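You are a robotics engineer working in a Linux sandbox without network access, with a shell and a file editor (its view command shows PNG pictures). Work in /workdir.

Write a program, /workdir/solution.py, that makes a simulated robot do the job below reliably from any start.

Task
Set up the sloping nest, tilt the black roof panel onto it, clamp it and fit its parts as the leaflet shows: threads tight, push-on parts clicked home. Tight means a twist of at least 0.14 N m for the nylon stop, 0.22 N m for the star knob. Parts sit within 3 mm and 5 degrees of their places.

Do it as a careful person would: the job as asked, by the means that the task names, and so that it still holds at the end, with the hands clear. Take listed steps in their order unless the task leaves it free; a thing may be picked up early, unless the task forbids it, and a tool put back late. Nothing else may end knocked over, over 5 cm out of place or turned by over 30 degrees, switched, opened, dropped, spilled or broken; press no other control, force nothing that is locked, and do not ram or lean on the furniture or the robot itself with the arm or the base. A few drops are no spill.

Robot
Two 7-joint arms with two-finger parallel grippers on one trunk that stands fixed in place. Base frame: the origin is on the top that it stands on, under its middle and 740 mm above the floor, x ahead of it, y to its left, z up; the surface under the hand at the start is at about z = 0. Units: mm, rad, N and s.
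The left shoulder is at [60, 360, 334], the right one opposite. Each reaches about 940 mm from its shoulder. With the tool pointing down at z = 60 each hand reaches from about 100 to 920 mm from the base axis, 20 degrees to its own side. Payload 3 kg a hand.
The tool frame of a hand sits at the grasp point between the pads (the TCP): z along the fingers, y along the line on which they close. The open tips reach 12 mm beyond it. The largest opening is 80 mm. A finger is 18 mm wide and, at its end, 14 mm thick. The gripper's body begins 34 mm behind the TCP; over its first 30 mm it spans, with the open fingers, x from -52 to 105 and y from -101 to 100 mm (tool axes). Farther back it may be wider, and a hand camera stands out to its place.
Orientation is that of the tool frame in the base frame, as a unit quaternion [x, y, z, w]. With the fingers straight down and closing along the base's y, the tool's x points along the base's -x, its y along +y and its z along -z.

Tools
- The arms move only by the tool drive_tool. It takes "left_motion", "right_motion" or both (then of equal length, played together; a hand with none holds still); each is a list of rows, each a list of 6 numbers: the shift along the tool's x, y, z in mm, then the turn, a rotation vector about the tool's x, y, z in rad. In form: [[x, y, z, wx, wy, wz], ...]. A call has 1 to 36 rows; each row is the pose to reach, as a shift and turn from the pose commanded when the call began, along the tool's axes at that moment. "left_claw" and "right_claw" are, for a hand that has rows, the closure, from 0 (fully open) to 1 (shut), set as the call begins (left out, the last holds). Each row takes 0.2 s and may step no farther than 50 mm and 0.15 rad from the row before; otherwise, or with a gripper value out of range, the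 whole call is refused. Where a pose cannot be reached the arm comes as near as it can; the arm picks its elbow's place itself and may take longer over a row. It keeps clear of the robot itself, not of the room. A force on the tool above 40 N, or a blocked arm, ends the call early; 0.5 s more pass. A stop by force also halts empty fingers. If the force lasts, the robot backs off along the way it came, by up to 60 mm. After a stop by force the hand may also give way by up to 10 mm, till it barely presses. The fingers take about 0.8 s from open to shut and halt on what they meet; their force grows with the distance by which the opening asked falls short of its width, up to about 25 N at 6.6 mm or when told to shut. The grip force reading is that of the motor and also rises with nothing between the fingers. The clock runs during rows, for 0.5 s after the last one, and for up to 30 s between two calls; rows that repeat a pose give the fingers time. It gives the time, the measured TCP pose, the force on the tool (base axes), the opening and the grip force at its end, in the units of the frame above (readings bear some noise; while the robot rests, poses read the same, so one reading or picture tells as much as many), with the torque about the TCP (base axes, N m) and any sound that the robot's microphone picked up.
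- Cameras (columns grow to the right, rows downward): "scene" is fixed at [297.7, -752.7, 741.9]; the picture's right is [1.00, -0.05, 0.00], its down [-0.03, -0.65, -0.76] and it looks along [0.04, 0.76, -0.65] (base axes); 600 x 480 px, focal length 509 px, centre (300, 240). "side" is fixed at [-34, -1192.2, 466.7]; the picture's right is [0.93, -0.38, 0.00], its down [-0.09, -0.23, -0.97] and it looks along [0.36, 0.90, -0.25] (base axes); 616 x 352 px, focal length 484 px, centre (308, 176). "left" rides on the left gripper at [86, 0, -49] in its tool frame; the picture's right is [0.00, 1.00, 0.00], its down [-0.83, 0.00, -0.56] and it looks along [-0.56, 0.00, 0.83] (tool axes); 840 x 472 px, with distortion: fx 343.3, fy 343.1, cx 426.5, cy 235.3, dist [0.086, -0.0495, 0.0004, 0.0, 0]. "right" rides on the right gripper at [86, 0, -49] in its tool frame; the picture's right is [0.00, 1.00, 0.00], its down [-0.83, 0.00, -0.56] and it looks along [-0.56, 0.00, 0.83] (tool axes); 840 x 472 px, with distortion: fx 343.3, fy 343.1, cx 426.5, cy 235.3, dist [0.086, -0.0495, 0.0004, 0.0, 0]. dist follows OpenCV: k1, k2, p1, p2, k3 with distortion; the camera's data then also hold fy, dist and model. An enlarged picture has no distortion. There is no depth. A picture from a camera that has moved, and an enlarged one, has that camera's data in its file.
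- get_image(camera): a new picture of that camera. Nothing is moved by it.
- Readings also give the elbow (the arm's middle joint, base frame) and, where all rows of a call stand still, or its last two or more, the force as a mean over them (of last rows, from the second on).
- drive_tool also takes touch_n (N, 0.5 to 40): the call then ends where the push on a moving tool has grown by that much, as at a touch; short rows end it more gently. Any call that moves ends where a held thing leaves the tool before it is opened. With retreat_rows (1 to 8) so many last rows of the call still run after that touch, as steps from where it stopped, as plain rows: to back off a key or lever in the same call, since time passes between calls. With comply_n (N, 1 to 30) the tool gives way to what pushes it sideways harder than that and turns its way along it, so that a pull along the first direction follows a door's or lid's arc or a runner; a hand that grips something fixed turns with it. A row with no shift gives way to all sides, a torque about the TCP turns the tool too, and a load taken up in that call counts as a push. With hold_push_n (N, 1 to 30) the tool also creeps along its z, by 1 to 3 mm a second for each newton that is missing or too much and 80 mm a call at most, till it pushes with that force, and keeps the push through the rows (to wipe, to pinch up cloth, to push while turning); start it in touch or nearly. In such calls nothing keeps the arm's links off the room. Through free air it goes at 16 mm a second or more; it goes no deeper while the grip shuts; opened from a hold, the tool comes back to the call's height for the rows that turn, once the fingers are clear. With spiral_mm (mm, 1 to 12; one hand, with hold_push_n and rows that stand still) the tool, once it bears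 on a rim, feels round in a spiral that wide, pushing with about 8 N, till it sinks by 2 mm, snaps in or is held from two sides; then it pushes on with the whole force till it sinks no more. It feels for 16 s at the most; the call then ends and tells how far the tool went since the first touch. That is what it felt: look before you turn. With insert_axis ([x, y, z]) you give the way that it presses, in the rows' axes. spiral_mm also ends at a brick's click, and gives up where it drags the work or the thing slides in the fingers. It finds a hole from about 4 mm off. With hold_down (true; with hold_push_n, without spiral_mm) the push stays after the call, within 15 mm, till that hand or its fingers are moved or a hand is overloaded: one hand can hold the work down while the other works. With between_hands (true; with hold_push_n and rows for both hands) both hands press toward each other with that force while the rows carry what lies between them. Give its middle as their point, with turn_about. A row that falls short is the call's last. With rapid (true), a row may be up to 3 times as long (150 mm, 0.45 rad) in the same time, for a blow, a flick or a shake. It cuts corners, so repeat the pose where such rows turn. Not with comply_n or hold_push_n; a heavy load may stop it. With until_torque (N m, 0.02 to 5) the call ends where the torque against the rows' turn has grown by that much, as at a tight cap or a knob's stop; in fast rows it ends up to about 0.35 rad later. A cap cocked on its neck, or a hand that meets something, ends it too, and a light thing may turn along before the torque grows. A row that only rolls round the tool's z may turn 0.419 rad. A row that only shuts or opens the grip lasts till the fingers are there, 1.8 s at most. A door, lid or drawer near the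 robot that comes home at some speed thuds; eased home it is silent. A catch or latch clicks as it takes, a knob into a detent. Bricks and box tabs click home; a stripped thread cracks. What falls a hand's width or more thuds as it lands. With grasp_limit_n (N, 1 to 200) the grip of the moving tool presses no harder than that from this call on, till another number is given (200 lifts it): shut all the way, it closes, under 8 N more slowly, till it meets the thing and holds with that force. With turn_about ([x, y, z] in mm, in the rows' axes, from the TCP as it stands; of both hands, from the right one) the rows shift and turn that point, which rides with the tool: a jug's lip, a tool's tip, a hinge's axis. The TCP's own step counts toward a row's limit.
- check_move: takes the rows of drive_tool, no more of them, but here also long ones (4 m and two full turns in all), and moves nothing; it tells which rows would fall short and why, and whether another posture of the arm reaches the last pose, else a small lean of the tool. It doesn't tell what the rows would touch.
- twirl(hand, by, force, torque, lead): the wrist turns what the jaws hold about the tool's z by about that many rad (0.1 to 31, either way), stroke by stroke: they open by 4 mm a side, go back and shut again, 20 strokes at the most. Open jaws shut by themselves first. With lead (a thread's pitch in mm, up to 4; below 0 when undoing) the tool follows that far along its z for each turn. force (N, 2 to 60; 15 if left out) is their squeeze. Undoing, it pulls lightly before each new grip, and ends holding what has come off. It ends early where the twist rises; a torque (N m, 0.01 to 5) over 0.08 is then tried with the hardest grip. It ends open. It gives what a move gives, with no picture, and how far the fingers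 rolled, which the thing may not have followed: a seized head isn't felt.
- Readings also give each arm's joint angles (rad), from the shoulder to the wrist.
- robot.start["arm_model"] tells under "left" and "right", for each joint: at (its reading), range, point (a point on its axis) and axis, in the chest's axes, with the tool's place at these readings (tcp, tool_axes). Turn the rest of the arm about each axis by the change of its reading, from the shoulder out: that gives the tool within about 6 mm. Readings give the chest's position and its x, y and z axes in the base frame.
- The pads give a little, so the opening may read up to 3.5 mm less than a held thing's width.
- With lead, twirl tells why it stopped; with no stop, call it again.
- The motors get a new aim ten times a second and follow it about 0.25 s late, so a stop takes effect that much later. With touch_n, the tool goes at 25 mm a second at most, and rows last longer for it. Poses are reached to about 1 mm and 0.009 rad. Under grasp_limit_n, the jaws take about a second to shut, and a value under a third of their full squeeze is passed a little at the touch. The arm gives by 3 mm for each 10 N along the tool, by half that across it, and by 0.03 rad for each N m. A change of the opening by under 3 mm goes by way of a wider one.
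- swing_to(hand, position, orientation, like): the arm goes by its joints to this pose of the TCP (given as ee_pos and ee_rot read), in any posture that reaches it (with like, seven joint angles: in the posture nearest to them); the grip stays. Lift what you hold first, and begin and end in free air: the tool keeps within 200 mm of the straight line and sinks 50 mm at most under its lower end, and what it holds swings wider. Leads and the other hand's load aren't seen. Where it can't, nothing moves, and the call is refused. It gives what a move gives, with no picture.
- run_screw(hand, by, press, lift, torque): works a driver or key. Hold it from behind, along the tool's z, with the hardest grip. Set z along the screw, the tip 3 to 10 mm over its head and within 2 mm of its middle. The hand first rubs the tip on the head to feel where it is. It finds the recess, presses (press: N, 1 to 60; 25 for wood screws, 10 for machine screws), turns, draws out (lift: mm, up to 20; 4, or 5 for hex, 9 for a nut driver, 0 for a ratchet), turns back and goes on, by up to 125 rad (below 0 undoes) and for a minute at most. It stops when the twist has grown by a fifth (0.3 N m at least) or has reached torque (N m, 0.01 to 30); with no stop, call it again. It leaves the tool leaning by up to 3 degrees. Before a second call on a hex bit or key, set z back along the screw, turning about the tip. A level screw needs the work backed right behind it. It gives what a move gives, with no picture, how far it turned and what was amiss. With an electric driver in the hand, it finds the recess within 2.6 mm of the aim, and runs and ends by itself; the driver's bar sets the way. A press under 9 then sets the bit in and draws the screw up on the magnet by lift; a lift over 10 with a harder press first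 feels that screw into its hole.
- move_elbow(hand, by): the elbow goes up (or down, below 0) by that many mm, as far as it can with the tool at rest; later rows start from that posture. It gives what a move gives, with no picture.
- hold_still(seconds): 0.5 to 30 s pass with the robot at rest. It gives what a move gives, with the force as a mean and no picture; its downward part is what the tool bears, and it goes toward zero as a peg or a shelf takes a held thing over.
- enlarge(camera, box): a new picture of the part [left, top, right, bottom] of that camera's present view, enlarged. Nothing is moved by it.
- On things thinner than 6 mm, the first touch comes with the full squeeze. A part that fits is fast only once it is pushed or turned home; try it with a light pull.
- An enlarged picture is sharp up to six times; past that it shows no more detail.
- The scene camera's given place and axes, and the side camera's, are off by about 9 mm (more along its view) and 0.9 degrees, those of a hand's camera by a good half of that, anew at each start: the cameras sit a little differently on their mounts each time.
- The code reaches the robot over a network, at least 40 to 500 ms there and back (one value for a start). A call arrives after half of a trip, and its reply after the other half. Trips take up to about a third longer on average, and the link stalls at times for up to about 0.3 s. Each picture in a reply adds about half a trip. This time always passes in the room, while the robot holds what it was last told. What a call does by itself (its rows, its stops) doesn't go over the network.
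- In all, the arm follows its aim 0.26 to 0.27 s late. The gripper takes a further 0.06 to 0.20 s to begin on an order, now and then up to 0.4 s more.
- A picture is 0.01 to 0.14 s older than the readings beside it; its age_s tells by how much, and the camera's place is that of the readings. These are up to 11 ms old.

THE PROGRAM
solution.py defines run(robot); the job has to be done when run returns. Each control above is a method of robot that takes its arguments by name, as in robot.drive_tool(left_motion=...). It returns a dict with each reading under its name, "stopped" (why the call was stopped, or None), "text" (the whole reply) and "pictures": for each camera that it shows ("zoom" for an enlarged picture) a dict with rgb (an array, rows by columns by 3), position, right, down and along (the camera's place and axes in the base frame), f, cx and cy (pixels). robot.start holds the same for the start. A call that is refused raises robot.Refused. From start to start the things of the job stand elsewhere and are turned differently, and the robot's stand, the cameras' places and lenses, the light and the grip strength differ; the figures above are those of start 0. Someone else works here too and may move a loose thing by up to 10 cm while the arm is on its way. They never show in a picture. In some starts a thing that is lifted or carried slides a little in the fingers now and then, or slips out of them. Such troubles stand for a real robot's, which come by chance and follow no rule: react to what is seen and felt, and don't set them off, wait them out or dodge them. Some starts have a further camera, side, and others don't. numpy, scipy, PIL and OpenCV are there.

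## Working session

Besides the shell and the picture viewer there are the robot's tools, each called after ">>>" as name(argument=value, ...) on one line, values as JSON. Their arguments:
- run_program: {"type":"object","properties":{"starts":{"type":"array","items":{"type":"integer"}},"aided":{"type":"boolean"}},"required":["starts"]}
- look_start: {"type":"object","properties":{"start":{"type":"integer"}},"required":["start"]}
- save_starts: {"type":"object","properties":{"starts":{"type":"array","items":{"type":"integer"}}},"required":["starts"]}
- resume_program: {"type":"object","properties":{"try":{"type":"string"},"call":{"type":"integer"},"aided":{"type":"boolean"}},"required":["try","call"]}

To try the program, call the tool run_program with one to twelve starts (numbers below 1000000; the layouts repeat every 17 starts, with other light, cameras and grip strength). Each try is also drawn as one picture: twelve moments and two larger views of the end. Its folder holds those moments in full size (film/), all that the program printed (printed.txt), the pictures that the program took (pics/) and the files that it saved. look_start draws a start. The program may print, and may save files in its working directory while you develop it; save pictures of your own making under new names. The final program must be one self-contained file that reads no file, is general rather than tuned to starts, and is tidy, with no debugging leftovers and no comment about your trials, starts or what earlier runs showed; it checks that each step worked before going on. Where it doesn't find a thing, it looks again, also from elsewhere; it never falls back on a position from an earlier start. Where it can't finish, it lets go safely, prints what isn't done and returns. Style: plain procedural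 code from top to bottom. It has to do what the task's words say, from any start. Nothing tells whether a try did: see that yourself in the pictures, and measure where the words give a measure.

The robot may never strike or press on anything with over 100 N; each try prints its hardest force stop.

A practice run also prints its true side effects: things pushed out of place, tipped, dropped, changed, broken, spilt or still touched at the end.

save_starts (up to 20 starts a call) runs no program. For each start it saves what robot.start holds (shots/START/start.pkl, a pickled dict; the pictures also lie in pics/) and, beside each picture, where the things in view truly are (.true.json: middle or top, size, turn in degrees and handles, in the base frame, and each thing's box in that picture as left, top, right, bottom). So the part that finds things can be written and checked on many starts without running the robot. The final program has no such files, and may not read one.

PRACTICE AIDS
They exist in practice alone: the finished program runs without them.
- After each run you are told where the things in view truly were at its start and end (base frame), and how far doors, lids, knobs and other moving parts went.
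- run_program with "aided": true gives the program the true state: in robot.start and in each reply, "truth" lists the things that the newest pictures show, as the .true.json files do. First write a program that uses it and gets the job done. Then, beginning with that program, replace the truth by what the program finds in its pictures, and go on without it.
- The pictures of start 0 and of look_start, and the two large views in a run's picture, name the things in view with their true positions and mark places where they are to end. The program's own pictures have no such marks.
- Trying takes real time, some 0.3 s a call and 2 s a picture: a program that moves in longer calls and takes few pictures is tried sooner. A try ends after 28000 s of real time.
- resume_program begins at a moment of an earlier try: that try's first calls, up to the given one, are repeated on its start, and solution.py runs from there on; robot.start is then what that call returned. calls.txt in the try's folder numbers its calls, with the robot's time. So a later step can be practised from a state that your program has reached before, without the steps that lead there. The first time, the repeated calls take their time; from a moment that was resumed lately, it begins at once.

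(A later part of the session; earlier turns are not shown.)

```bash
cd /workdir && cat src/3_motion.py
```

```text
# ---------------------------------------------------------------- the arms

def command(name, **arguments):
    """Runs one of the robot's controls and keeps its readings and what was heard."""
    reply = getattr(job["robot"], name)(**arguments)
    job["readings"] = reply
    job["heard"] += [line for line in reply["text"].splitlines() if line.startswith("heard")]
    return reply


def tool(hand):
    readings = job["readings"]
    return frame(Rotation.from_quat(readings[hand + "_ee_rot"]).as_matrix(), readings[hand + "_ee_pos"])


def joints(hand):
    return np.array(job["readings"][hand + "_joint angles"])


def opening(hand):
    return job["readings"][hand + "_width"]


def other(hand):
    return HANDS[hand == "left"]


def read_arm(start, hand):
    model, chest = start["arm_model"][hand], np.array(start["chest position"])
    axes = Rotation.from_matrix(np.transpose(model["tool_axes"])).as_matrix()
    return dict(at=np.array(model["at"]), low=np.array(model["range"])[:, 0], high=np.array(model["range"])[:, 1],
                point=chest + model["point"], axis=unit(np.array(model["axis"])),
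                tool=frame(axes, chest + model["tcp"]))


def forward(hand, postures):
    """Tool poses, and a point and the axis of every joint, for rows of joint angles."""
    arm = job["arm"][hand]
    postures = np.atleast_2d(postures)
    chain = np.tile(np.eye(4), (len(postures), 1, 1))
    link, points, axes = chain.copy(), [], []
    for point, axis, angles in zip(arm["point"], arm["axis"], (postures - arm["at"]).T):
        points.append(chain[:, :3, :3] @ point + chain[:, :3, 3])
        axes.append(chain[:, :3, :3] @ axis)
        link[:, :3, :3] = Rotation.from_rotvec(np.outer(angles, axis)).as_matrix()
        link[:, :3, 3] = point - link[:, :3, :3] @ point
        chain = chain @ link
    return chain @ arm["tool"], np.stack(points, 1), np.stack(axes, 1)


def solve(hand, goals, seeds):
    """Joint angles for tool poses, and how far (rad) each posture is from a limit; -1 if out of reach."""
    low, high = job["arm"][hand]["low"], job["arm"][hand]["high"]
    goals, postures = np.array(goals), np.array(seeds, float)
    for pull in [0.15] * 35 + [0] * 10:
        poses, points, axes = forward(hand, postures)
        twist = Rotation.from_matrix(goals[:, :3, :3] @ poses[:, :3, :3].transpose(0, 2, 1)).as_rotvec()
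        error = np.c_[(goals - poses)[:, :3, 3] / 300, twist]
        effect = np.concatenate([np.cross(axes, poses[:, None, :3, 3] - points) / 300, axes], 2)
        jacobian = effect.transpose(0, 2, 1)
        off_middle = (2 * postures - low - high) / (high - low)
        wish = -pull * (off_middle ** 5 + off_middle * (0, 0, 2, 0, 0, 0, 0))[..., None]
        change = effect @ inv(jacobian @ effect + 0.002 * np.eye(6)) @ (error[..., None] - jacobian @ wish) + wish
        change = change[..., 0] / np.maximum(1, np.abs(change).max(1) / 0.4)
        postures = np.clip(postures + change, low, high)
    slack = np.minimum(postures - low, high - postures)
    slack[:, 3] = np.minimum(slack[:, 3], postures[:, 3] - 0.55)  # the elbow is straight before its limit
    return postures, np.where(norm(error, axis=1) < 0.004, slack.min(1), -1)


def best_postures(hand, goals):
    """The most relaxed elbow-up posture for each tool pose, and its slack."""
    arm, goals = job["arm"][hand], np.array(goals)
    towards = goals[:, :3, 3] - arm["point"][0]
    seeds = np.tile([0, 0, 0, 2.1, 0, 1.2, 0], (3, len(goals), 1))
    seeds[:, :, 0] = np.arctan2(towards[:, 1], towards[:, 0]) * arm["axis"][0, 2]
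    seeds[:, :, 6] = np.linspace(arm["low"][6] + 0.9, arm["high"][6] - 0.9, 3)[:, None]
    postures, slack = solve(hand, np.tile(goals, (3, 1, 1)), seeds.reshape(-1, 7))
    slack[(np.abs(postures[:, 2]) > 1.0) | (np.abs(postures[:, 4]) > 1.9)] = -1
    best = slack.reshape(3, -1).argmax(0) * len(goals) + np.arange(len(goals))
    return postures[best], slack[best]


def parked(hand, wrists):
    """Resting postures with the forearm out to the side and the shoulder's narrow face to the other wrist."""
    arm = job["arm"][hand]
    towards = np.atleast_2d(wrists)[:, :2] - arm["point"][0, :2]
    facing = np.clip(np.arctan2(towards[:, 1], towards[:, 0]) * arm["axis"][0, 2], -1.1, 1.1)
    facing[norm(towards, axis=1) > 300] = 0.6
    return [0, -0.2, -1.25, 2.0, 0, 1.0, -0.8] + np.outer(facing, (1, 0, -1, 0, 0, 0, 0))


# ---------------------------------------------------------------- keeping clear

def wrist_of(poses):
    return poses[..., :3, 3] - 215 * poses[..., :3, 2]


def arm_balls(hand, postures):
    """Balls that cover an arm from its base to its wrist: centres and radii. The first ten reach to the upper arm."""
    poses, points, axes = forward(hand, postures)
    shoulder, elbow, wrist = points[:, 1], points[:, 3], points[:, 5]
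    balls = [(shoulder - (0, 0, drop), radius) for drop, radius in ((305, 76), (250, 70), (180, 60), (110, 62))]
    balls += [(shoulder + s * axes[:, 1], 58) for s in (-75, 0, 75)]
    balls += [(shoulder + t * (points[:, 2] - shoulder), 60) for t in (0.3, 0.55, 0.8)]
    balls += [(elbow + s * axes[:, 3], 60) for s in (-50, 50)]
    balls += [(wrist - along * unit(wrist - elbow), 62) for along in (300, 230, 160)]
    balls += [(wrist - along * unit(wrist - elbow) + s * axes[:, 5], 48) for along, s in ((80, 70), (0, 80), (0, 0))]
    balls += [(wrist_of(poses) + ahead * poses[:, :3, 2], 46) for ahead in (0, 35, 70)]
    return np.stack([centre for centre, _ in balls], 1), np.array([radius for _, radius in balls])


def finger_boxes(width):
    half = width / 2
    return [(-x, x, *sorted((s * (half + y0), s * (half + y1))), z0, z1)
            for x, y0, y1, z0, z1 in ((9, 0, 14, -6, 12), (10, 8, 20, -15, -6), (11, 9, 26, -34, -15)) for s in (-1, 1)]


def surroundings(ignored=None):
    """What a hand has to keep off: a cloud of points, and the large bodies with their poses."""
    footprint = job["nest"] @ inv(NEST_RISE)
    slabs = [(BENCH, footprint), (WALL, footprint), (LEAFLET, footprint), (NEST["solids"][0], job["nest"])]
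    clouds = [moved(job["nest"], NEST["cloud"]), moved(footprint, NEST_FOOT["cloud"]),
              moved(footprint, LEAFLET["point"])]
    if job["panel"] is not None:
        slabs.append((PANEL["solids"][0], job["panel"]))
        clouds.append(moved(job["panel"], PANEL["cloud"]))
    clouds += [moved(part["pose"], KINDS[part["kind"]]["shape"]["cloud"])
               for part in job["loose"] + job["fitted"] if part is not ignored]
    return np.concatenate(clouds), slabs


def box_gaps(boxes, points):
    """Distances from boxes, given as x, y and z ranges, to points."""
    boxes = np.array(boxes, float)[:, None]
    return norm(np.maximum(np.maximum(boxes[..., 0::2] - points, points - boxes[..., 1::2]), 0), axis=2)


def hand_gap(pose, width, around, load=None, tips=1.0):
    """The least gap from a hand and its load to the surroundings; gaps at the fingertips count tips times."""
    cloud, slabs = around
    boxes = np.array(finger_boxes(width) + HAND_BODY + ([] if load is None else [load]), float)
    corners = moved(pose, boxes[:, [(x, y, z) for x in (0, 1) for y in (2, 3) for z in (4, 5)]].reshape(-1, 3))
    points = moved(inv(pose), cloud)
    gaps = box_gaps(boxes, points[(np.abs(points - (25, 0, -55)) < (125, 140, 130)).all(1)]).min(1, initial=99)
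    for slab, slab_pose in slabs:
        gaps = np.minimum(gaps, outside(slab, moved(inv(slab_pose), corners)).reshape(-1, 8).min(1))
    return min(tips * gaps[:2].min(), gaps[2:].min())


def arm_gaps(hand, postures, others, around):
    """For each posture, the least gap from the arm to the robot and the large bodies, and from its hand to the robot."""
    centres, radii = arm_balls(hand, postures)
    post = np.tile([(0, 0, 30), (10, 0, 90)] + [(-z / 5, 0, z) for z in range(150, 700, 70)], (len(centres), 1, 1))
    rest = np.concatenate([np.broadcast_to(arm_balls(other(hand), others)[0], centres.shape), post], 1)
    rest_radii = np.r_[radii, np.full(post.shape[1], 55)]
    gaps = (norm(centres[:, 10:, None] - rest[:, None], axis=3) - radii[10:, None] - rest_radii).min((1, 2))
    for slab, slab_pose in around[1]:
        above = outside(slab, moved(inv(slab_pose), centres[:, 10:].reshape(-1, 3)))
        gaps = np.minimum(gaps, (above.reshape(len(centres), -1) - radii[10:]).min(1))
    for i, pose in enumerate(forward(hand, postures)[0]):
        robot = moved(inv(pose), np.concatenate([centres[i, :10], rest[i]]))
        gaps[i] = min(gaps[i], (box_gaps(finger_boxes(60) + HAND_BODY, robot) - np.r_[radii[:10], rest_radii]).min())
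    return gaps


def clearance(hand, postures, load=None):
    """The least gap to anything as an arm passes through some postures."""
    around = surroundings()
    return min(arm_gaps(hand, postures, joints(other(hand)), around).min(),
               *(hand_gap(pose, opening(hand), around, load) for pose in forward(hand, postures)[0]))


# ---------------------------------------------------------------- moving

def follow(hand, path, **options):
    """Drives the tool through poses, one to a row."""
    back = inv(tool(hand))
    return command("drive_tool", **{hand + "_motion": [to_row(back @ pose).tolist() for pose in path]}, **options)


def drive(hand, goal, pace=30, **options):
    """Drives the tool straight to a pose, by at most pace mm a row."""
    start = tool(hand)
    row = to_row(inv(start) @ goal)
    count = int(np.clip(np.ceil(max(norm(row[:3]), 330 * norm(row[3:])) / pace), 1, 36))
    return follow(hand, [start @ from_row(row * (i + 1) / count) for i in range(count)], **options)


def reach(hand, goal, within=0.7, pace=20, **options):
    """Drives to a pose and trims off what error is left; tells whether the tool got there."""
    for _ in range(5):
        if drive(hand, goal, pace, **options)["stopped"]:
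            break
        distance, angle = apart(tool(hand), goal)
        if distance < within and angle < max(0.6, within / 2):
            break
    return apart(tool(hand), goal)[0] < within + 1.5


def stay(hand, rows=1, **options):
    return command("drive_tool", **{hand + "_motion": [[0.0] * 6] * rows}, **options)


def set_fingers(hand, width):
    return stay(hand, **{hand + "_claw": float(np.clip(1 - width / 80, 0, 1))})


def swing(hand, posture):
    """Moves an arm evenly in all joints to a posture; tells whether it got there."""
    goal = forward(hand, posture)[0][0]
    try:
        command("swing_to", hand=hand, position=goal[:3, 3].tolist(), like=posture.tolist(),
                orientation=Rotation.from_matrix(goal[:3, :3]).as_quat().tolist())
    except job["robot"].Refused:
        count = int(np.abs(posture - joints(hand)).sum() / 0.055) + 2
        path = forward(hand, np.linspace(joints(hand), posture, count))[0]
        for first in range(1, count, 36):
            if apart(tool(hand), path[first - 1])[0] > 8 or follow(hand, path[first:first + 36])["stopped"]:
                break
    distance, angle = apart(tool(hand), goal)
    return distance < 10 and angle < 3


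def raised(hand, posture):
    """A posture with the tool higher up and at a comfortable distance from the shoulder."""
    pose, shoulder = forward(hand, posture)[0][0], job["arm"][hand]["point"][0]
    out = (pose[:3, 3] - shoulder) * (1, 1, 0)
    goal = shift(*unit(out)[:2] * (np.clip(norm(out), 350, 680) - norm(out)), max(0, 330 - pose[2, 3])) @ pose
    return solve(hand, [goal], [posture])[0][0]


def travel(hand, posture, load=None):
    """Takes an arm to a posture by the shortest route that keeps well clear of everything."""
    start = joints(hand)
    up, over = raised(hand, start), raised(hand, posture)
    folded = np.array([(up[0] + over[0]) / 2, -0.3, 0, 2.1, 0, 1.3, (up[6] + over[6]) / 2])
    routes = [[posture], [up, posture], [over, posture], [up, over, posture], [up, folded, over, posture]]
    wanted = min(35, 0.8 * clearance(hand, [start, posture], load))
    gaps = []
    for route in routes:
        passed = np.concatenate([np.linspace(a, b, int(np.abs(a - b).max() / 0.06) + 3)
                                 for a, b in zip([start] + route, route)])
        gaps.append(clearance(hand, passed, load))
        if gaps[-1] >= wanted:
            break
    return max(gaps) >= min(wanted, 8) and all(swing(hand, stop) for stop in routes[int(np.argmax(gaps))])


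def make_room(hand, pose):
    """Parks the other arm where it is least in the way of this hand at a pose."""
    posture = parked(other(hand), wrist_of(pose))[0]
    if np.abs(joints(other(hand)) - posture).max() > 0.2 and not travel(other(hand), posture):
        raise RuntimeError(f"the {other(hand)} arm could not be moved aside")


def effort(hand, point):
    """How far a point is from a hand and from its shoulder, for choosing between the hands."""
    return 0.3 * norm(tool(hand)[:3, 3] - point) + max(450, norm((job["arm"][hand]["point"][0] - point)[:2]))
```

```bash
cd /workdir && cat src/4_vision.py src/5_parts.py
```

```text
# ---------------------------------------------------------------- fitting shapes to pictures

def camera_pose(picture):
    axes = np.c_[picture["right"], picture["down"], picture["along"]]
    return frame(Rotation.from_matrix(axes).as_matrix(), picture["position"])


def photograph(hand, around=None):
    """An undistorted picture from a hand, wide or around some points, with the camera's corrected pose as "eye"."""
    lens = job["robot"].start["pictures"][hand]
    full = np.array(lens["rgb"].shape[1::-1])
    size, centre = 0.86 * full, (full[0] / 2, 0)
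    if around is not None:
        pixels = project(dict(lens, eye=tool(hand) @ job["mount"][hand] @ job["mount_error"][hand]), around)
        size = full * np.clip(((np.ptp(pixels, axis=0) + 90) / full).max(), 0.5, 1)
        centre = (pixels.min(0) + pixels.max(0)) / 2
    corner = np.clip(centre - size / 2, 0, full - size)
    box = [int(value) for value in (*corner, *(corner + size))]
    picture = dict(job["robot"].enlarge(camera=hand, box=box)["pictures"]["zoom"])
    picture.update(hand=hand, tool=tool(hand), width=opening(hand), given=camera_pose(picture),
                   eye=camera_pose(picture) @ job["mount_error"][hand])
    return develop(picture)


def develop(picture):
    picture["tone"] = 100 * np.log(cv2.GaussianBlur(picture["rgb"].astype(np.float32), (0, 0), 0.8) + 60)
    picture["fingers"] = [block(*box, spacing=50) for box in finger_boxes(picture["width"])]
    picture["floor"] = max(1.2, 4 * np.median(norm(picture["tone"][:, 2:] - picture["tone"][:, :-2], axis=2) / 2))
    return picture


def project(picture, points):
    seen = moved(inv(picture["eye"]), points)
    return picture["f"] * seen[..., :2] / np.maximum(seen[..., 2:], 1) + (picture["cx"] - 0.5, picture["cy"] - 0.5)


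def in_frame(picture, pixels, margin=3):
    height, width = picture["rgb"].shape[:2]
    return ((pixels > margin) & (pixels < (width - 1 - margin, height - 1 - margin))).all(-1)


def sample(picture, layer, points):
    """What a layer of a picture holds where points appear in it."""
    u, v = np.clip(np.round(project(picture, points)), 0, np.subtract(layer.shape[1::-1], 1)).astype(int).T
    return layer[v, u]


def behind(points, eye, solids, pose, grow):
    """Which points the solids at a pose, grown by some mm, hide from an eye."""
    points, eye = moved(inv(pose), points), moved(inv(pose), eye)
    hidden = np.zeros(len(points), bool)
    for body in solids:
        here = points @ body["normals"].T - body["offsets"] - grow
        there = body["normals"] @ eye - body["offsets"] - grow
        crossing = here / np.where(here == there, 1e-9, here - there)
        enters = np.where(here >= there, crossing, 0).max(1, initial=0)
        hidden |= enters < np.where(here < there, crossing, 1).min(1, initial=1)
    return hidden


def visible_edges(picture, form, pose, screens=()):
    """Edge samples of a shape that a picture should show: indices, pixels and normals in the picture."""
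    eye = picture["eye"][:3, 3]
    sight = moved(inv(pose), eye) - form["point"]
    front_a, front_b = (sight * form["face_a"]).sum(1) > 0, (sight * form["face_b"]).sum(1) > 0
    points = moved(pose, form["point"])
    i = np.flatnonzero(((front_a != front_b) | (form["sharp"] & front_a)) & (form["weight"] > 0)
                       & in_frame(picture, project(picture, points)))
    for screen in [(form["solids"], pose, -0.05), (picture["fingers"], picture["tool"], 1.0), *screens]:
        i = i[~behind(points[i], eye, *screen)]
    pixels = project(picture, points[i])
    along = unit(project(picture, moved(pose, form["point"][i] + 0.1 * form["way"][i])) - pixels)
    return i, pixels, along[:, ::-1] * (1, -1)


def edge_offsets(picture, pixels, normals, span):
    """Where the picture has sharp edges across each sample, in pixels along its normal; 1000 fills the gaps."""
    steps = np.arange(-span - 5, span + 6)
    spots = pixels[:, None] + steps[:, None] * normals[:, None]
    left, centre, right = (cv2.remap(picture["tone"], np.float32(spots + aside * normals[:, None, ::-1] * (1, -1)), None,
                                     cv2.INTER_CUBIC, borderMode=cv2.BORDER_REPLICATE) for aside in (-1.5, 0, 1.5))
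    profile = (left + centre + right) / 3
    slope = norm(profile[:, 2:] - profile[:, :-2], axis=2) / 2
    before, at, after = slope[:, 3:-5], slope[:, 4:-4], slope[:, 5:-3]
    peak = ((at >= before) & (at > after) & (at > picture["floor"]) & (at > 0.2 * at.max(1, keepdims=True))
            & (cv2.morphologyEx(slope, cv2.MORPH_TOPHAT, np.ones((1, 7)))[:, 4:-4] > 0.4 * picture["floor"])
            & (norm(right - left, axis=2)[:, 5:-5] / 3 < 0.55 * at))
    return np.where(peak, steps[5:-5] + 0.5 * (before - after) / np.minimum(before - 2 * at + after, -1e-6), 1000)


def refine(form, pose, pictures, freedom, axes=None, spans=(6, 4, 3), screens=()):
    """Pulls a shape's edges onto those in the pictures; gives its pose and the share of edges found.

    freedom: how far it may plausibly shift (mm) and turn (degrees) along the axes of the pose "axes".
    """
    scale = np.r_[freedom[:3], np.radians(freedom[3:])]
    axes = (pose if axes is None else axes)[:3, :3]
    total, support = np.zeros(6), 0.0
    for span in spans:
        views = []
        for picture in pictures:
            i, pixels, normals = visible_edges(picture, form, pose, screens)
            if len(i) > 12:
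                coarse = max(1.0, picture["f"] / norm(moved(pose, form["middle"]) - picture["eye"][:3, 3]) / 2.5)
                offsets = edge_offsets(picture, pixels, normals, int(span * coarse))
                views.append((picture, i, pixels, normals, offsets, coarse))
        if not views:
            return pose, 0.0
        for _ in range(4):
            pivot = frame(axes, moved(pose, form["middle"]))
            misses, slopes, weights = [], [], []
            for picture, i, pixels, normals, offsets, coarse in views:
                points = moved(pose, form["point"][i])
                now = project(picture, points)
                miss = ((now - pixels) * normals).sum(1)[:, None] - offsets
                push = np.stack([((project(picture, points + 0.01 * axis) - now) * normals).sum(1) / 0.01
                                 for axis in axes.T], 1)
                misses.append(miss[np.arange(len(i)), np.abs(miss).argmin(1)] / coarse)
                slopes.append(np.c_[push, np.cross(moved(inv(pivot), points), push)] * scale / coarse)
                weights.append(form["weight"][i])
            miss, slope, weight = np.concatenate(misses), np.concatenate(slopes), np.concatenate(weights)
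            support = weight[np.abs(miss) < 1].sum() / weight.sum()
            weighted = slope.T * weight / (1 + (miss / (0.28 * span)) ** 2) ** 2
            change = -np.linalg.solve(weighted @ slope + np.eye(6), weighted @ miss + total)
            total += change
            pose = pivot @ from_row(change * scale) @ inv(pivot) @ pose
    return pose, support


def edge_maps(picture):
    """For eight directions, each pixel's distance to the nearest edge that runs that way."""
    if "edge_maps" not in picture:
        tone = picture["tone"]
        gx, gy = cv2.Sobel(tone, cv2.CV_32F, 1, 0) / 8, cv2.Sobel(tone, cv2.CV_32F, 0, 1) / 8
        edges = cv2.Canny((gx * 50).astype(np.int16), (gy * 50).astype(np.int16), 35 * picture["floor"],
                          70 * picture["floor"], L2gradient=True) > 0
        direction = np.arctan2(2 * (gx * gy).sum(2), (gx * gx - gy * gy).sum(2)) * 4 / np.pi
        picture["edge_maps"] = np.array([
            cv2.distanceTransform(np.uint8(~edges | (np.abs((direction - k + 4) % 8 - 4) > 0.9)), cv2.DIST_L2, 3)
            for k in range(8)])
    return picture["edge_maps"]


def likely_poses(form, poses, shifts, picture, blur, count, screens=(), least=0.0):
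    """Tries poses under all shifts and gives the best few, with edges matched to within about blur mm."""
    maps, ranked = edge_maps(picture), []
    for pose in poses:
        i, _, normals = visible_edges(picture, form, pose, screens)
        if len(i) < 12:
            continue
        some = slice(None, None, 1 + len(i) // 200)
        i, bins = i[some], np.round(np.arctan2(normals[some, 1], normals[some, 0]) * 8 / np.pi).astype(int) % 8
        pixels = project(picture, moved(pose, form["point"][i]) + shifts[:, None])
        inside = in_frame(picture, pixels)
        u, v = np.moveaxis(np.round(pixels * inside[..., None]).astype(int), -1, 0)
        spread = blur * picture["f"] / norm(moved(pose, form["middle"]) - picture["eye"][:3, 3])
        scores = (inside / (1 + (np.minimum(maps[bins, v, u], 99) / spread) ** 2)) @ form["weight"][i]
        ranked.append((scores.max() / form["weight"][i].sum(), shift(*shifts[scores.argmax()]) @ pose))
    return [pose for score, pose in sorted(ranked, key=lambda entry: -entry[0])[:count] if score > least]


def grid(axis_a, reach_a, axis_b, reach_b, pitch):
    """Shifts that cover a rectangle."""
    a, b = np.meshgrid(np.arange(-reach_a, reach_a + 0.1, pitch), np.arange(-reach_b, reach_b + 0.1, pitch))
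    return np.outer(a, axis_a) + np.outer(b, axis_b)


def best_fit(form, guesses, pictures, freedom, **options):
    fits = [refine(form, guess, pictures, freedom, **options) for guess in guesses]
    return max(fits, key=lambda fit: fit[1], default=(None, 0.0))


# ---------------------------------------------------------------- finding the nest

def look(hand, eye, target, headings=(0, 40, -40, 90, -90)):
    """Takes a wide picture of a point from a place, with the first heading that the arm can manage."""
    goals = []
    along = unit(np.subtract(target, eye))
    for heading in headings:
        right = turn("z", heading)[:3, 1]
        right = unit(right - along * (right @ along))
        goals.append(frame(np.c_[right, np.cross(along, right), along], eye) @ inv(job["mount"][hand]))
    postures, slack = best_postures(hand, goals)
    for posture in postures[slack > 0.08]:
        if job["nest"] is None:
            arrived = swing(hand, posture)
        else:
            make_room(hand, forward(hand, posture)[0][0])
            arrived = clearance(hand, [posture]) > 35 and travel(hand, posture)
        if arrived:
            set_fingers(hand, 80)
            return photograph(hand)
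    return None


def find_nest():
    """Draws both hands back and up, then searches the bench for the nest from above."""
    for hand in HANDS:
        side = np.sign(job["arm"][hand]["point"][0, 1])
        drive(hand, shift(400, tool(hand)[1, 3], 420) @ DOWN, 40)
        drive(hand, shift(400, side * 560, 420) @ DOWN, 40)
    for hand, y in (("right", 100), ("left", 200), ("right", -120), ("left", 20)):
        waiting = joints(hand)
        picture = look(hand, (300, y, 540), (420, y, 100))
        if picture is not None:
            poses = [shift(420, y, 0) @ turn("z", heading) @ NEST_RISE for heading in range(-30, 31, 3)]
            guesses = likely_poses(NEST, poses, grid((1, 0, 0), 160, (0, 1, 0), 240, 8), picture, 5, 3)
            pose, support = best_fit(NEST, guesses, [picture], (20, 20, 8, 1, 1, 5), axes=np.eye(4), spans=(10, 6, 4, 3))
            if support > 0.55:
                job["nest"] = pose
                return
        swing(hand, waiting)
    raise RuntimeError("the nest was not found")


def solve_mounts(pictures, search):
    """Makes all views of the nest agree, looking for it up to search mm from where it is thought to be."""
    sightings = []
    for picture in pictures:
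        poses = [shift(0, 0, z) @ job["nest"] for z in np.arange(-search, search + 1, 6)]
        guesses = likely_poses(NEST, poses, grid((1, 0, 0), search, (0, 1, 0), search, 3), picture, 2, 3)
        pose, support = best_fit(NEST, guesses, [picture], (20, 20, 20, 3, 3, 3), spans=(10, 6, 4, 3, 2))
        if support > 0.6:
            sightings.append((picture, inv(picture["eye"]) @ pose))
    if any(sum(picture["hand"] == hand for picture, _ in sightings) < 3 for hand in HANDS):
        raise RuntimeError("the cameras did not show the nest well enough")

    def unpack(x):
        return {"left": from_row(x[:6]), "right": from_row(x[6:12])}, from_row(x[12:]) @ NEST_RISE

    def disagreement(x):
        errors, nest = unpack(x)
        rows = [to_row(inv(nest) @ picture["given"] @ errors[picture["hand"]] @ seen) for picture, seen in sightings]
        stands_on_bench = x[14:17] * (1, 400, 400)
        return np.r_[(np.array(rows) * (1, 1, 1, 200, 200, 200)).ravel(), stands_on_bench]

    start = np.r_[np.zeros(12), to_row(job["nest"] @ inv(NEST_RISE))]
    solution = least_squares(disagreement, start, x_scale="jac", loss="soft_l1", f_scale=0.4).x
    job["mount_error"], job["nest"] = unpack(solution)
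    for picture in pictures:
        picture["eye"] = picture["given"] @ job["mount_error"][picture["hand"]]


def calibrate():
    """Views the nest from many sides, to locate it exactly and learn how each camera sits on its hand."""
    middle = job["nest"][:3, 3]
    views = [((-110, 0, 280), (0,)), ((-60, -150, 270), (75, 45, 20)), ((10, 0, 310), (0, 30, -30)),
             ((-60, 150, 270), (-75, -45, -20)), ((-200, 0, 220), (0, 30, -30)), ((-70, 0, 300), (140, -140, 100, -100))]
    pictures = [look(hand, middle + offset, middle + (10, 0, 0), headings)
                for hand in reversed(HANDS) for offset, headings in views]
    pictures = [picture for picture in pictures if picture]
    for search in (36, 0):
        solve_mounts(pictures, search)
    plate = moved(job["nest"], grid((1, 0, 0), 60, (0, 1, 0), 60, 10))
    for hand in HANDS:
        greys = [sample(picture, picture["rgb"], plate) for picture in pictures if picture["hand"] == hand]
        job["grey"][hand] = np.median(np.concatenate(greys), 0)


def look_down(target, height=400, aside=(0, 0)):
    """A wide picture of a point from about above it, by the nearer hand that can take it."""
    for ahead in (0, 70, -70, 140, -140, 220):
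        for hand in sorted(HANDS, key=lambda hand: effort(hand, target)):
            picture = look(hand, np.add(target, (ahead + aside[0], aside[1], height)), target)
            if picture:
                return picture
    return None


# ---------------------------------------------------------------- finding the parts

def middle_of(part):
    return moved(part["pose"], KINDS[part["kind"]]["shape"]["middle"])


def large_screens():
    """The large bodies that may hide any place: solids, their pose and a margin."""
    screens = [(NEST["solids"][:1], job["nest"], -0.5), (TRUNK, np.eye(4), 0),
               ([LEAFLET, *NEST_FOOT["solids"]], job["nest"] @ inv(NEST_RISE), 0)]
    return screens + ([] if job["panel"] is None else [(PANEL["solids"][:1], job["panel"], -0.5)])


def screens_at(point, ignored=None):
    """The known things that may hide something at a point."""
    screens = [(NEST["solids"], job["nest"], -0.5)]
    if job["panel"] is not None:
        screens.append((PANEL["solids"], job["panel"], -0.5))
    screens += [(KINDS[part["kind"]]["shape"]["solids"], part["pose"], 0.5)
                for part in job["loose"] + job["fitted"] if part is not ignored]
    near = [([body for body in solids if norm(moved(pose, body["point"]) - point, axis=1).min() < 70], pose, grow)
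            for solids, pose, grow in screens]
    return large_screens() + [screen for screen in near if screen[0]]


def in_sight(picture, points, screens):
    seen = in_frame(picture, project(picture, points))
    for screen in [(picture["fingers"], picture["tool"], 1.0), *screens]:
        seen[seen] = ~behind(points[seen], picture["eye"][:3, 3], *screen)
    return seen


def tinted(picture, colour):
    """Which pixels have a colour."""
    if "chroma" not in picture:
        level = np.log((cv2.GaussianBlur(picture["rgb"].astype(np.float32), (0, 0), 1.5) + 8)
                       / (job["grey"][picture["hand"]] + 8))
        picture["chroma"] = level[..., 0] - level[..., 1] + 1j * (level[..., 2] - level[..., 1])
        picture["lightness"] = picture["rgb"][..., 1] / (cv2.medianBlur(picture["rgb"][..., 1].copy(), 151) + 1.0)
    if colour not in picture:
        hue, spread, least, most, lightness = colour
        off_hue = np.abs((np.angle(picture["chroma"], deg=True) - hue + 180) % 360 - 180)
        saturation = np.abs(picture["chroma"])
        picture[colour] = np.float32((off_hue <= spread) & (saturation >= least) & (saturation <= most)
                                     & (picture["lightness"] >= lightness))
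    return picture[colour]


def share_tinted(pictures, colour, points, screens):
    """The share of some points that show in a colour, of those that are in sight."""
    tints = np.concatenate([sample(picture, tinted(picture, colour), points[in_sight(picture, points, screens)])
                            for picture in pictures])
    return tints.sum() / max(len(tints), 0.2 * len(points))


def fit_part(kind, guesses, pictures, freedom, axes, screens):
    """The best pose of a part near some guesses, and how well its edges and its colour match there (0 to 1)."""
    form = KINDS[kind]["shape"]
    pose, support = best_fit(form, guesses, pictures, freedom, axes=axes, screens=screens)
    if support == 0:
        return None, 0.0
    inner = moved(pose, form["inner"])
    return pose, support * min(1.0, share_tinted(pictures, KINDS[kind]["colour"], inner, screens) / 0.4)


def attitudes(kind, fallen):
    """The ways a part can rest with its middle over the origin of a surface: upright, or else fallen over."""
    form, alike = KINDS[kind]["shape"], KINDS[kind]["alike"]
    tips = [np.eye(4)]
    if fallen:
        tips = [turn("x", 180), turn("y", 90)]
        if len(alike) <= 2:
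            tips += [turn("y", -90), turn("x", 90), turn("x", -90)]
        if kind == "star knob":
            tips += [turn("y", 69)]
    poses = []
    for tip in tips:
        x, y, _ = moved(tip, form["middle"])
        rest = shift(-x, -y, -moved(tip, form["point"])[:, 2].min()) @ tip
        headings = range(0, 360 // len(alike) if abs(tip[2, 2]) > 0.99 else 360, 5 if kind == "motor" else 10)
        poses.append([turn("z", heading) @ rest for heading in headings])
    return poses


def sightings(kind, poses, cells, pictures):
    """Where on the bench the pictures show a part in one of some poses, with how well each matches."""
    form, colour = KINDS[kind]["shape"], KINDS[kind]["colour"]
    size = norm(form["cloud"] - form["middle"], axis=1).max()
    around = lathe([(size + 6, 0), (size + 14, 0.1)])["corners"]
    middles = cells + moved(poses[0], form["middle"])
    promising = []
    for picture in pictures:
        maps, scale = edge_maps(picture), picture["f"] / picture["eye"][2, 3]
        hopeful = ((np.maximum(maps[:4], maps[4:]).min(0) < min(size, 20) * scale)
                   & (cv2.blur(tinted(picture, colour), (15, 15)) > 0.35)
                   & (cv2.blur(tinted(picture, BENCH_COLOUR), (int(3 * size * scale),) * 2) > 0.2))
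        promising.append(sample(picture, hopeful, middles) & in_frame(picture, project(picture, middles)))
    middles, promising = middles[np.any(promising, 0)], np.array(promising)[:, np.any(promising, 0)]
    steepness = np.array([unit(picture["eye"][:3, 3] - middles)[:, 2] * in_sight(picture, middles, large_screens())
                          * in_frame(picture, project(picture, middles), 15) for picture in pictures])
    chosen = np.flatnonzero(promising[steepness.argmax(0), np.arange(len(middles))] & steepness.any(0))
    tiles = np.floor(middles[chosen] / 48) @ (1000, 1, 0)
    found = []
    for tile in np.unique(tiles):
        i = chosen[tiles == tile]
        centre = i[len(i) // 2]
        views = [pictures[k] for k in np.argsort(-steepness[:, centre])[:3] if steepness[k, centre] > 0]
        guesses = likely_poses(form, [shift(*middles[centre, :2], 0) @ pose for pose in poses],
                               middles[i] - middles[centre], views[0], 2.5, 4, large_screens()[:1], least=0.45)
        if guesses:
            screens = screens_at(middles[centre])
            guesses = likely_poses(form, guesses, grid((1, 0, 0), 4, (0, 1, 0), 4, 0.8), views[0], 1, 3, screens)
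            pose, match = fit_part(kind, guesses, views, (5, 5, 0.02, 0.02, 0.02, 10), np.eye(4), screens)
            if match > 0.35:
                bench = share_tinted(views, BENCH_COLOUR, around + moved(pose, form["middle"]), screens)
                shown = max(in_sight(view, moved(pose, form["cloud"]), screens).mean() for view in views)
                found.append(dict(kind=kind, pose=pose, match=match * shown * min(1.0, bench / 0.65)))
    return found


def missing():
    """The kinds of the parts whose whereabouts are not known, once for each part."""
    kinds = [kind for kind, _ in NEST_STEPS + CLAMP_STEPS + PANEL_STEPS]
    for part in job["loose"] + job["fitted"]:
        kinds.remove(part["kind"])
    return kinds


def overlap(part, known):
    points = moved(inv(known["pose"]) @ part["pose"], KINDS[part["kind"]]["shape"]["inner"])
    return any(outside(body, points).min() < 0 for body in KINDS[known["kind"]]["shape"]["solids"])


def discover(pictures, fallen=False):
    """Adds to the loose parts those missing ones that the pictures show, the large ones first."""
    cells = grid((1, 0, 0), 440, (0, 1, 0), 720, 3) + job["nest"][:3, 3] * (1, 1, 0)
    for kind in sorted(set(missing()), key=lambda kind: -KINDS[kind]["width"]):
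        found = [part for poses in attitudes(kind, fallen) for part in sightings(kind, poses, cells, pictures)]
        for part in sorted(found, key=lambda part: -part["match"]):
            if part["match"] > 0.38 and kind in missing() and not any(overlap(part, known) for known in job["loose"]):
                job["loose"].append(part)


def survey():
    """Looks over the bench for the missing parts: from high up, then from nearer and from other sides."""
    nest = job["nest"][:3, 3] * (1, 1, 0)
    usual = [(-190, 130), (-190, -130), (-190, -390), (-20, -400), (130, -350)]
    wider = [(-230, 300), (-60, 420), (130, 380), (-300, 0), (-60, -580), (250, -480)]
    pictures = []
    for places, height, aside in ((usual, 400, (0, 0)), (usual, 300, (-30, -60)), (wider, 400, (0, 0))):
        if missing():
            pictures += filter(None, [look_down(nest + (x, y, 0), height, aside) for x, y in places])
            discover(pictures)
            discover(pictures, fallen=True)


def fit_panel(guesses, pictures, freedom):
    screens = [(NEST["solids"], job["nest"], -0.5)]
    screens += [(KINDS[part["kind"]]["shape"]["solids"], part["pose"], 0.5) for part in job["fitted"]]
    return best_fit(PANEL, guesses, pictures, freedom, spans=(10, 6, 4, 3, 2), screens=screens)


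def find_panel():
    """Locates the panel on its bearers, left of the nest."""
    for offset in ((-35, 355, 0), (0, 450, 0), (-120, 300, 0), (90, 330, 0)):
        place = job["nest"][:3, 3] * (1, 1, 0) + offset
        picture = look_down(place, 440)
        if picture:
            poses = [shift(*place[:2], BEARER_HEIGHT) @ turn("z", heading) for heading in range(0, 360, 5)]
            guesses = likely_poses(PANEL, poses, grid((1, 0, 0), 150, (0, 1, 0), 150, 5), picture, 4, 4)
            pose, support = fit_panel(guesses, [picture], (10, 10, 1, 0.3, 0.3, 5))
            if support > 0.68:
                job["panel"] = pose
                return
    raise RuntimeError("the roof panel was not found")
```

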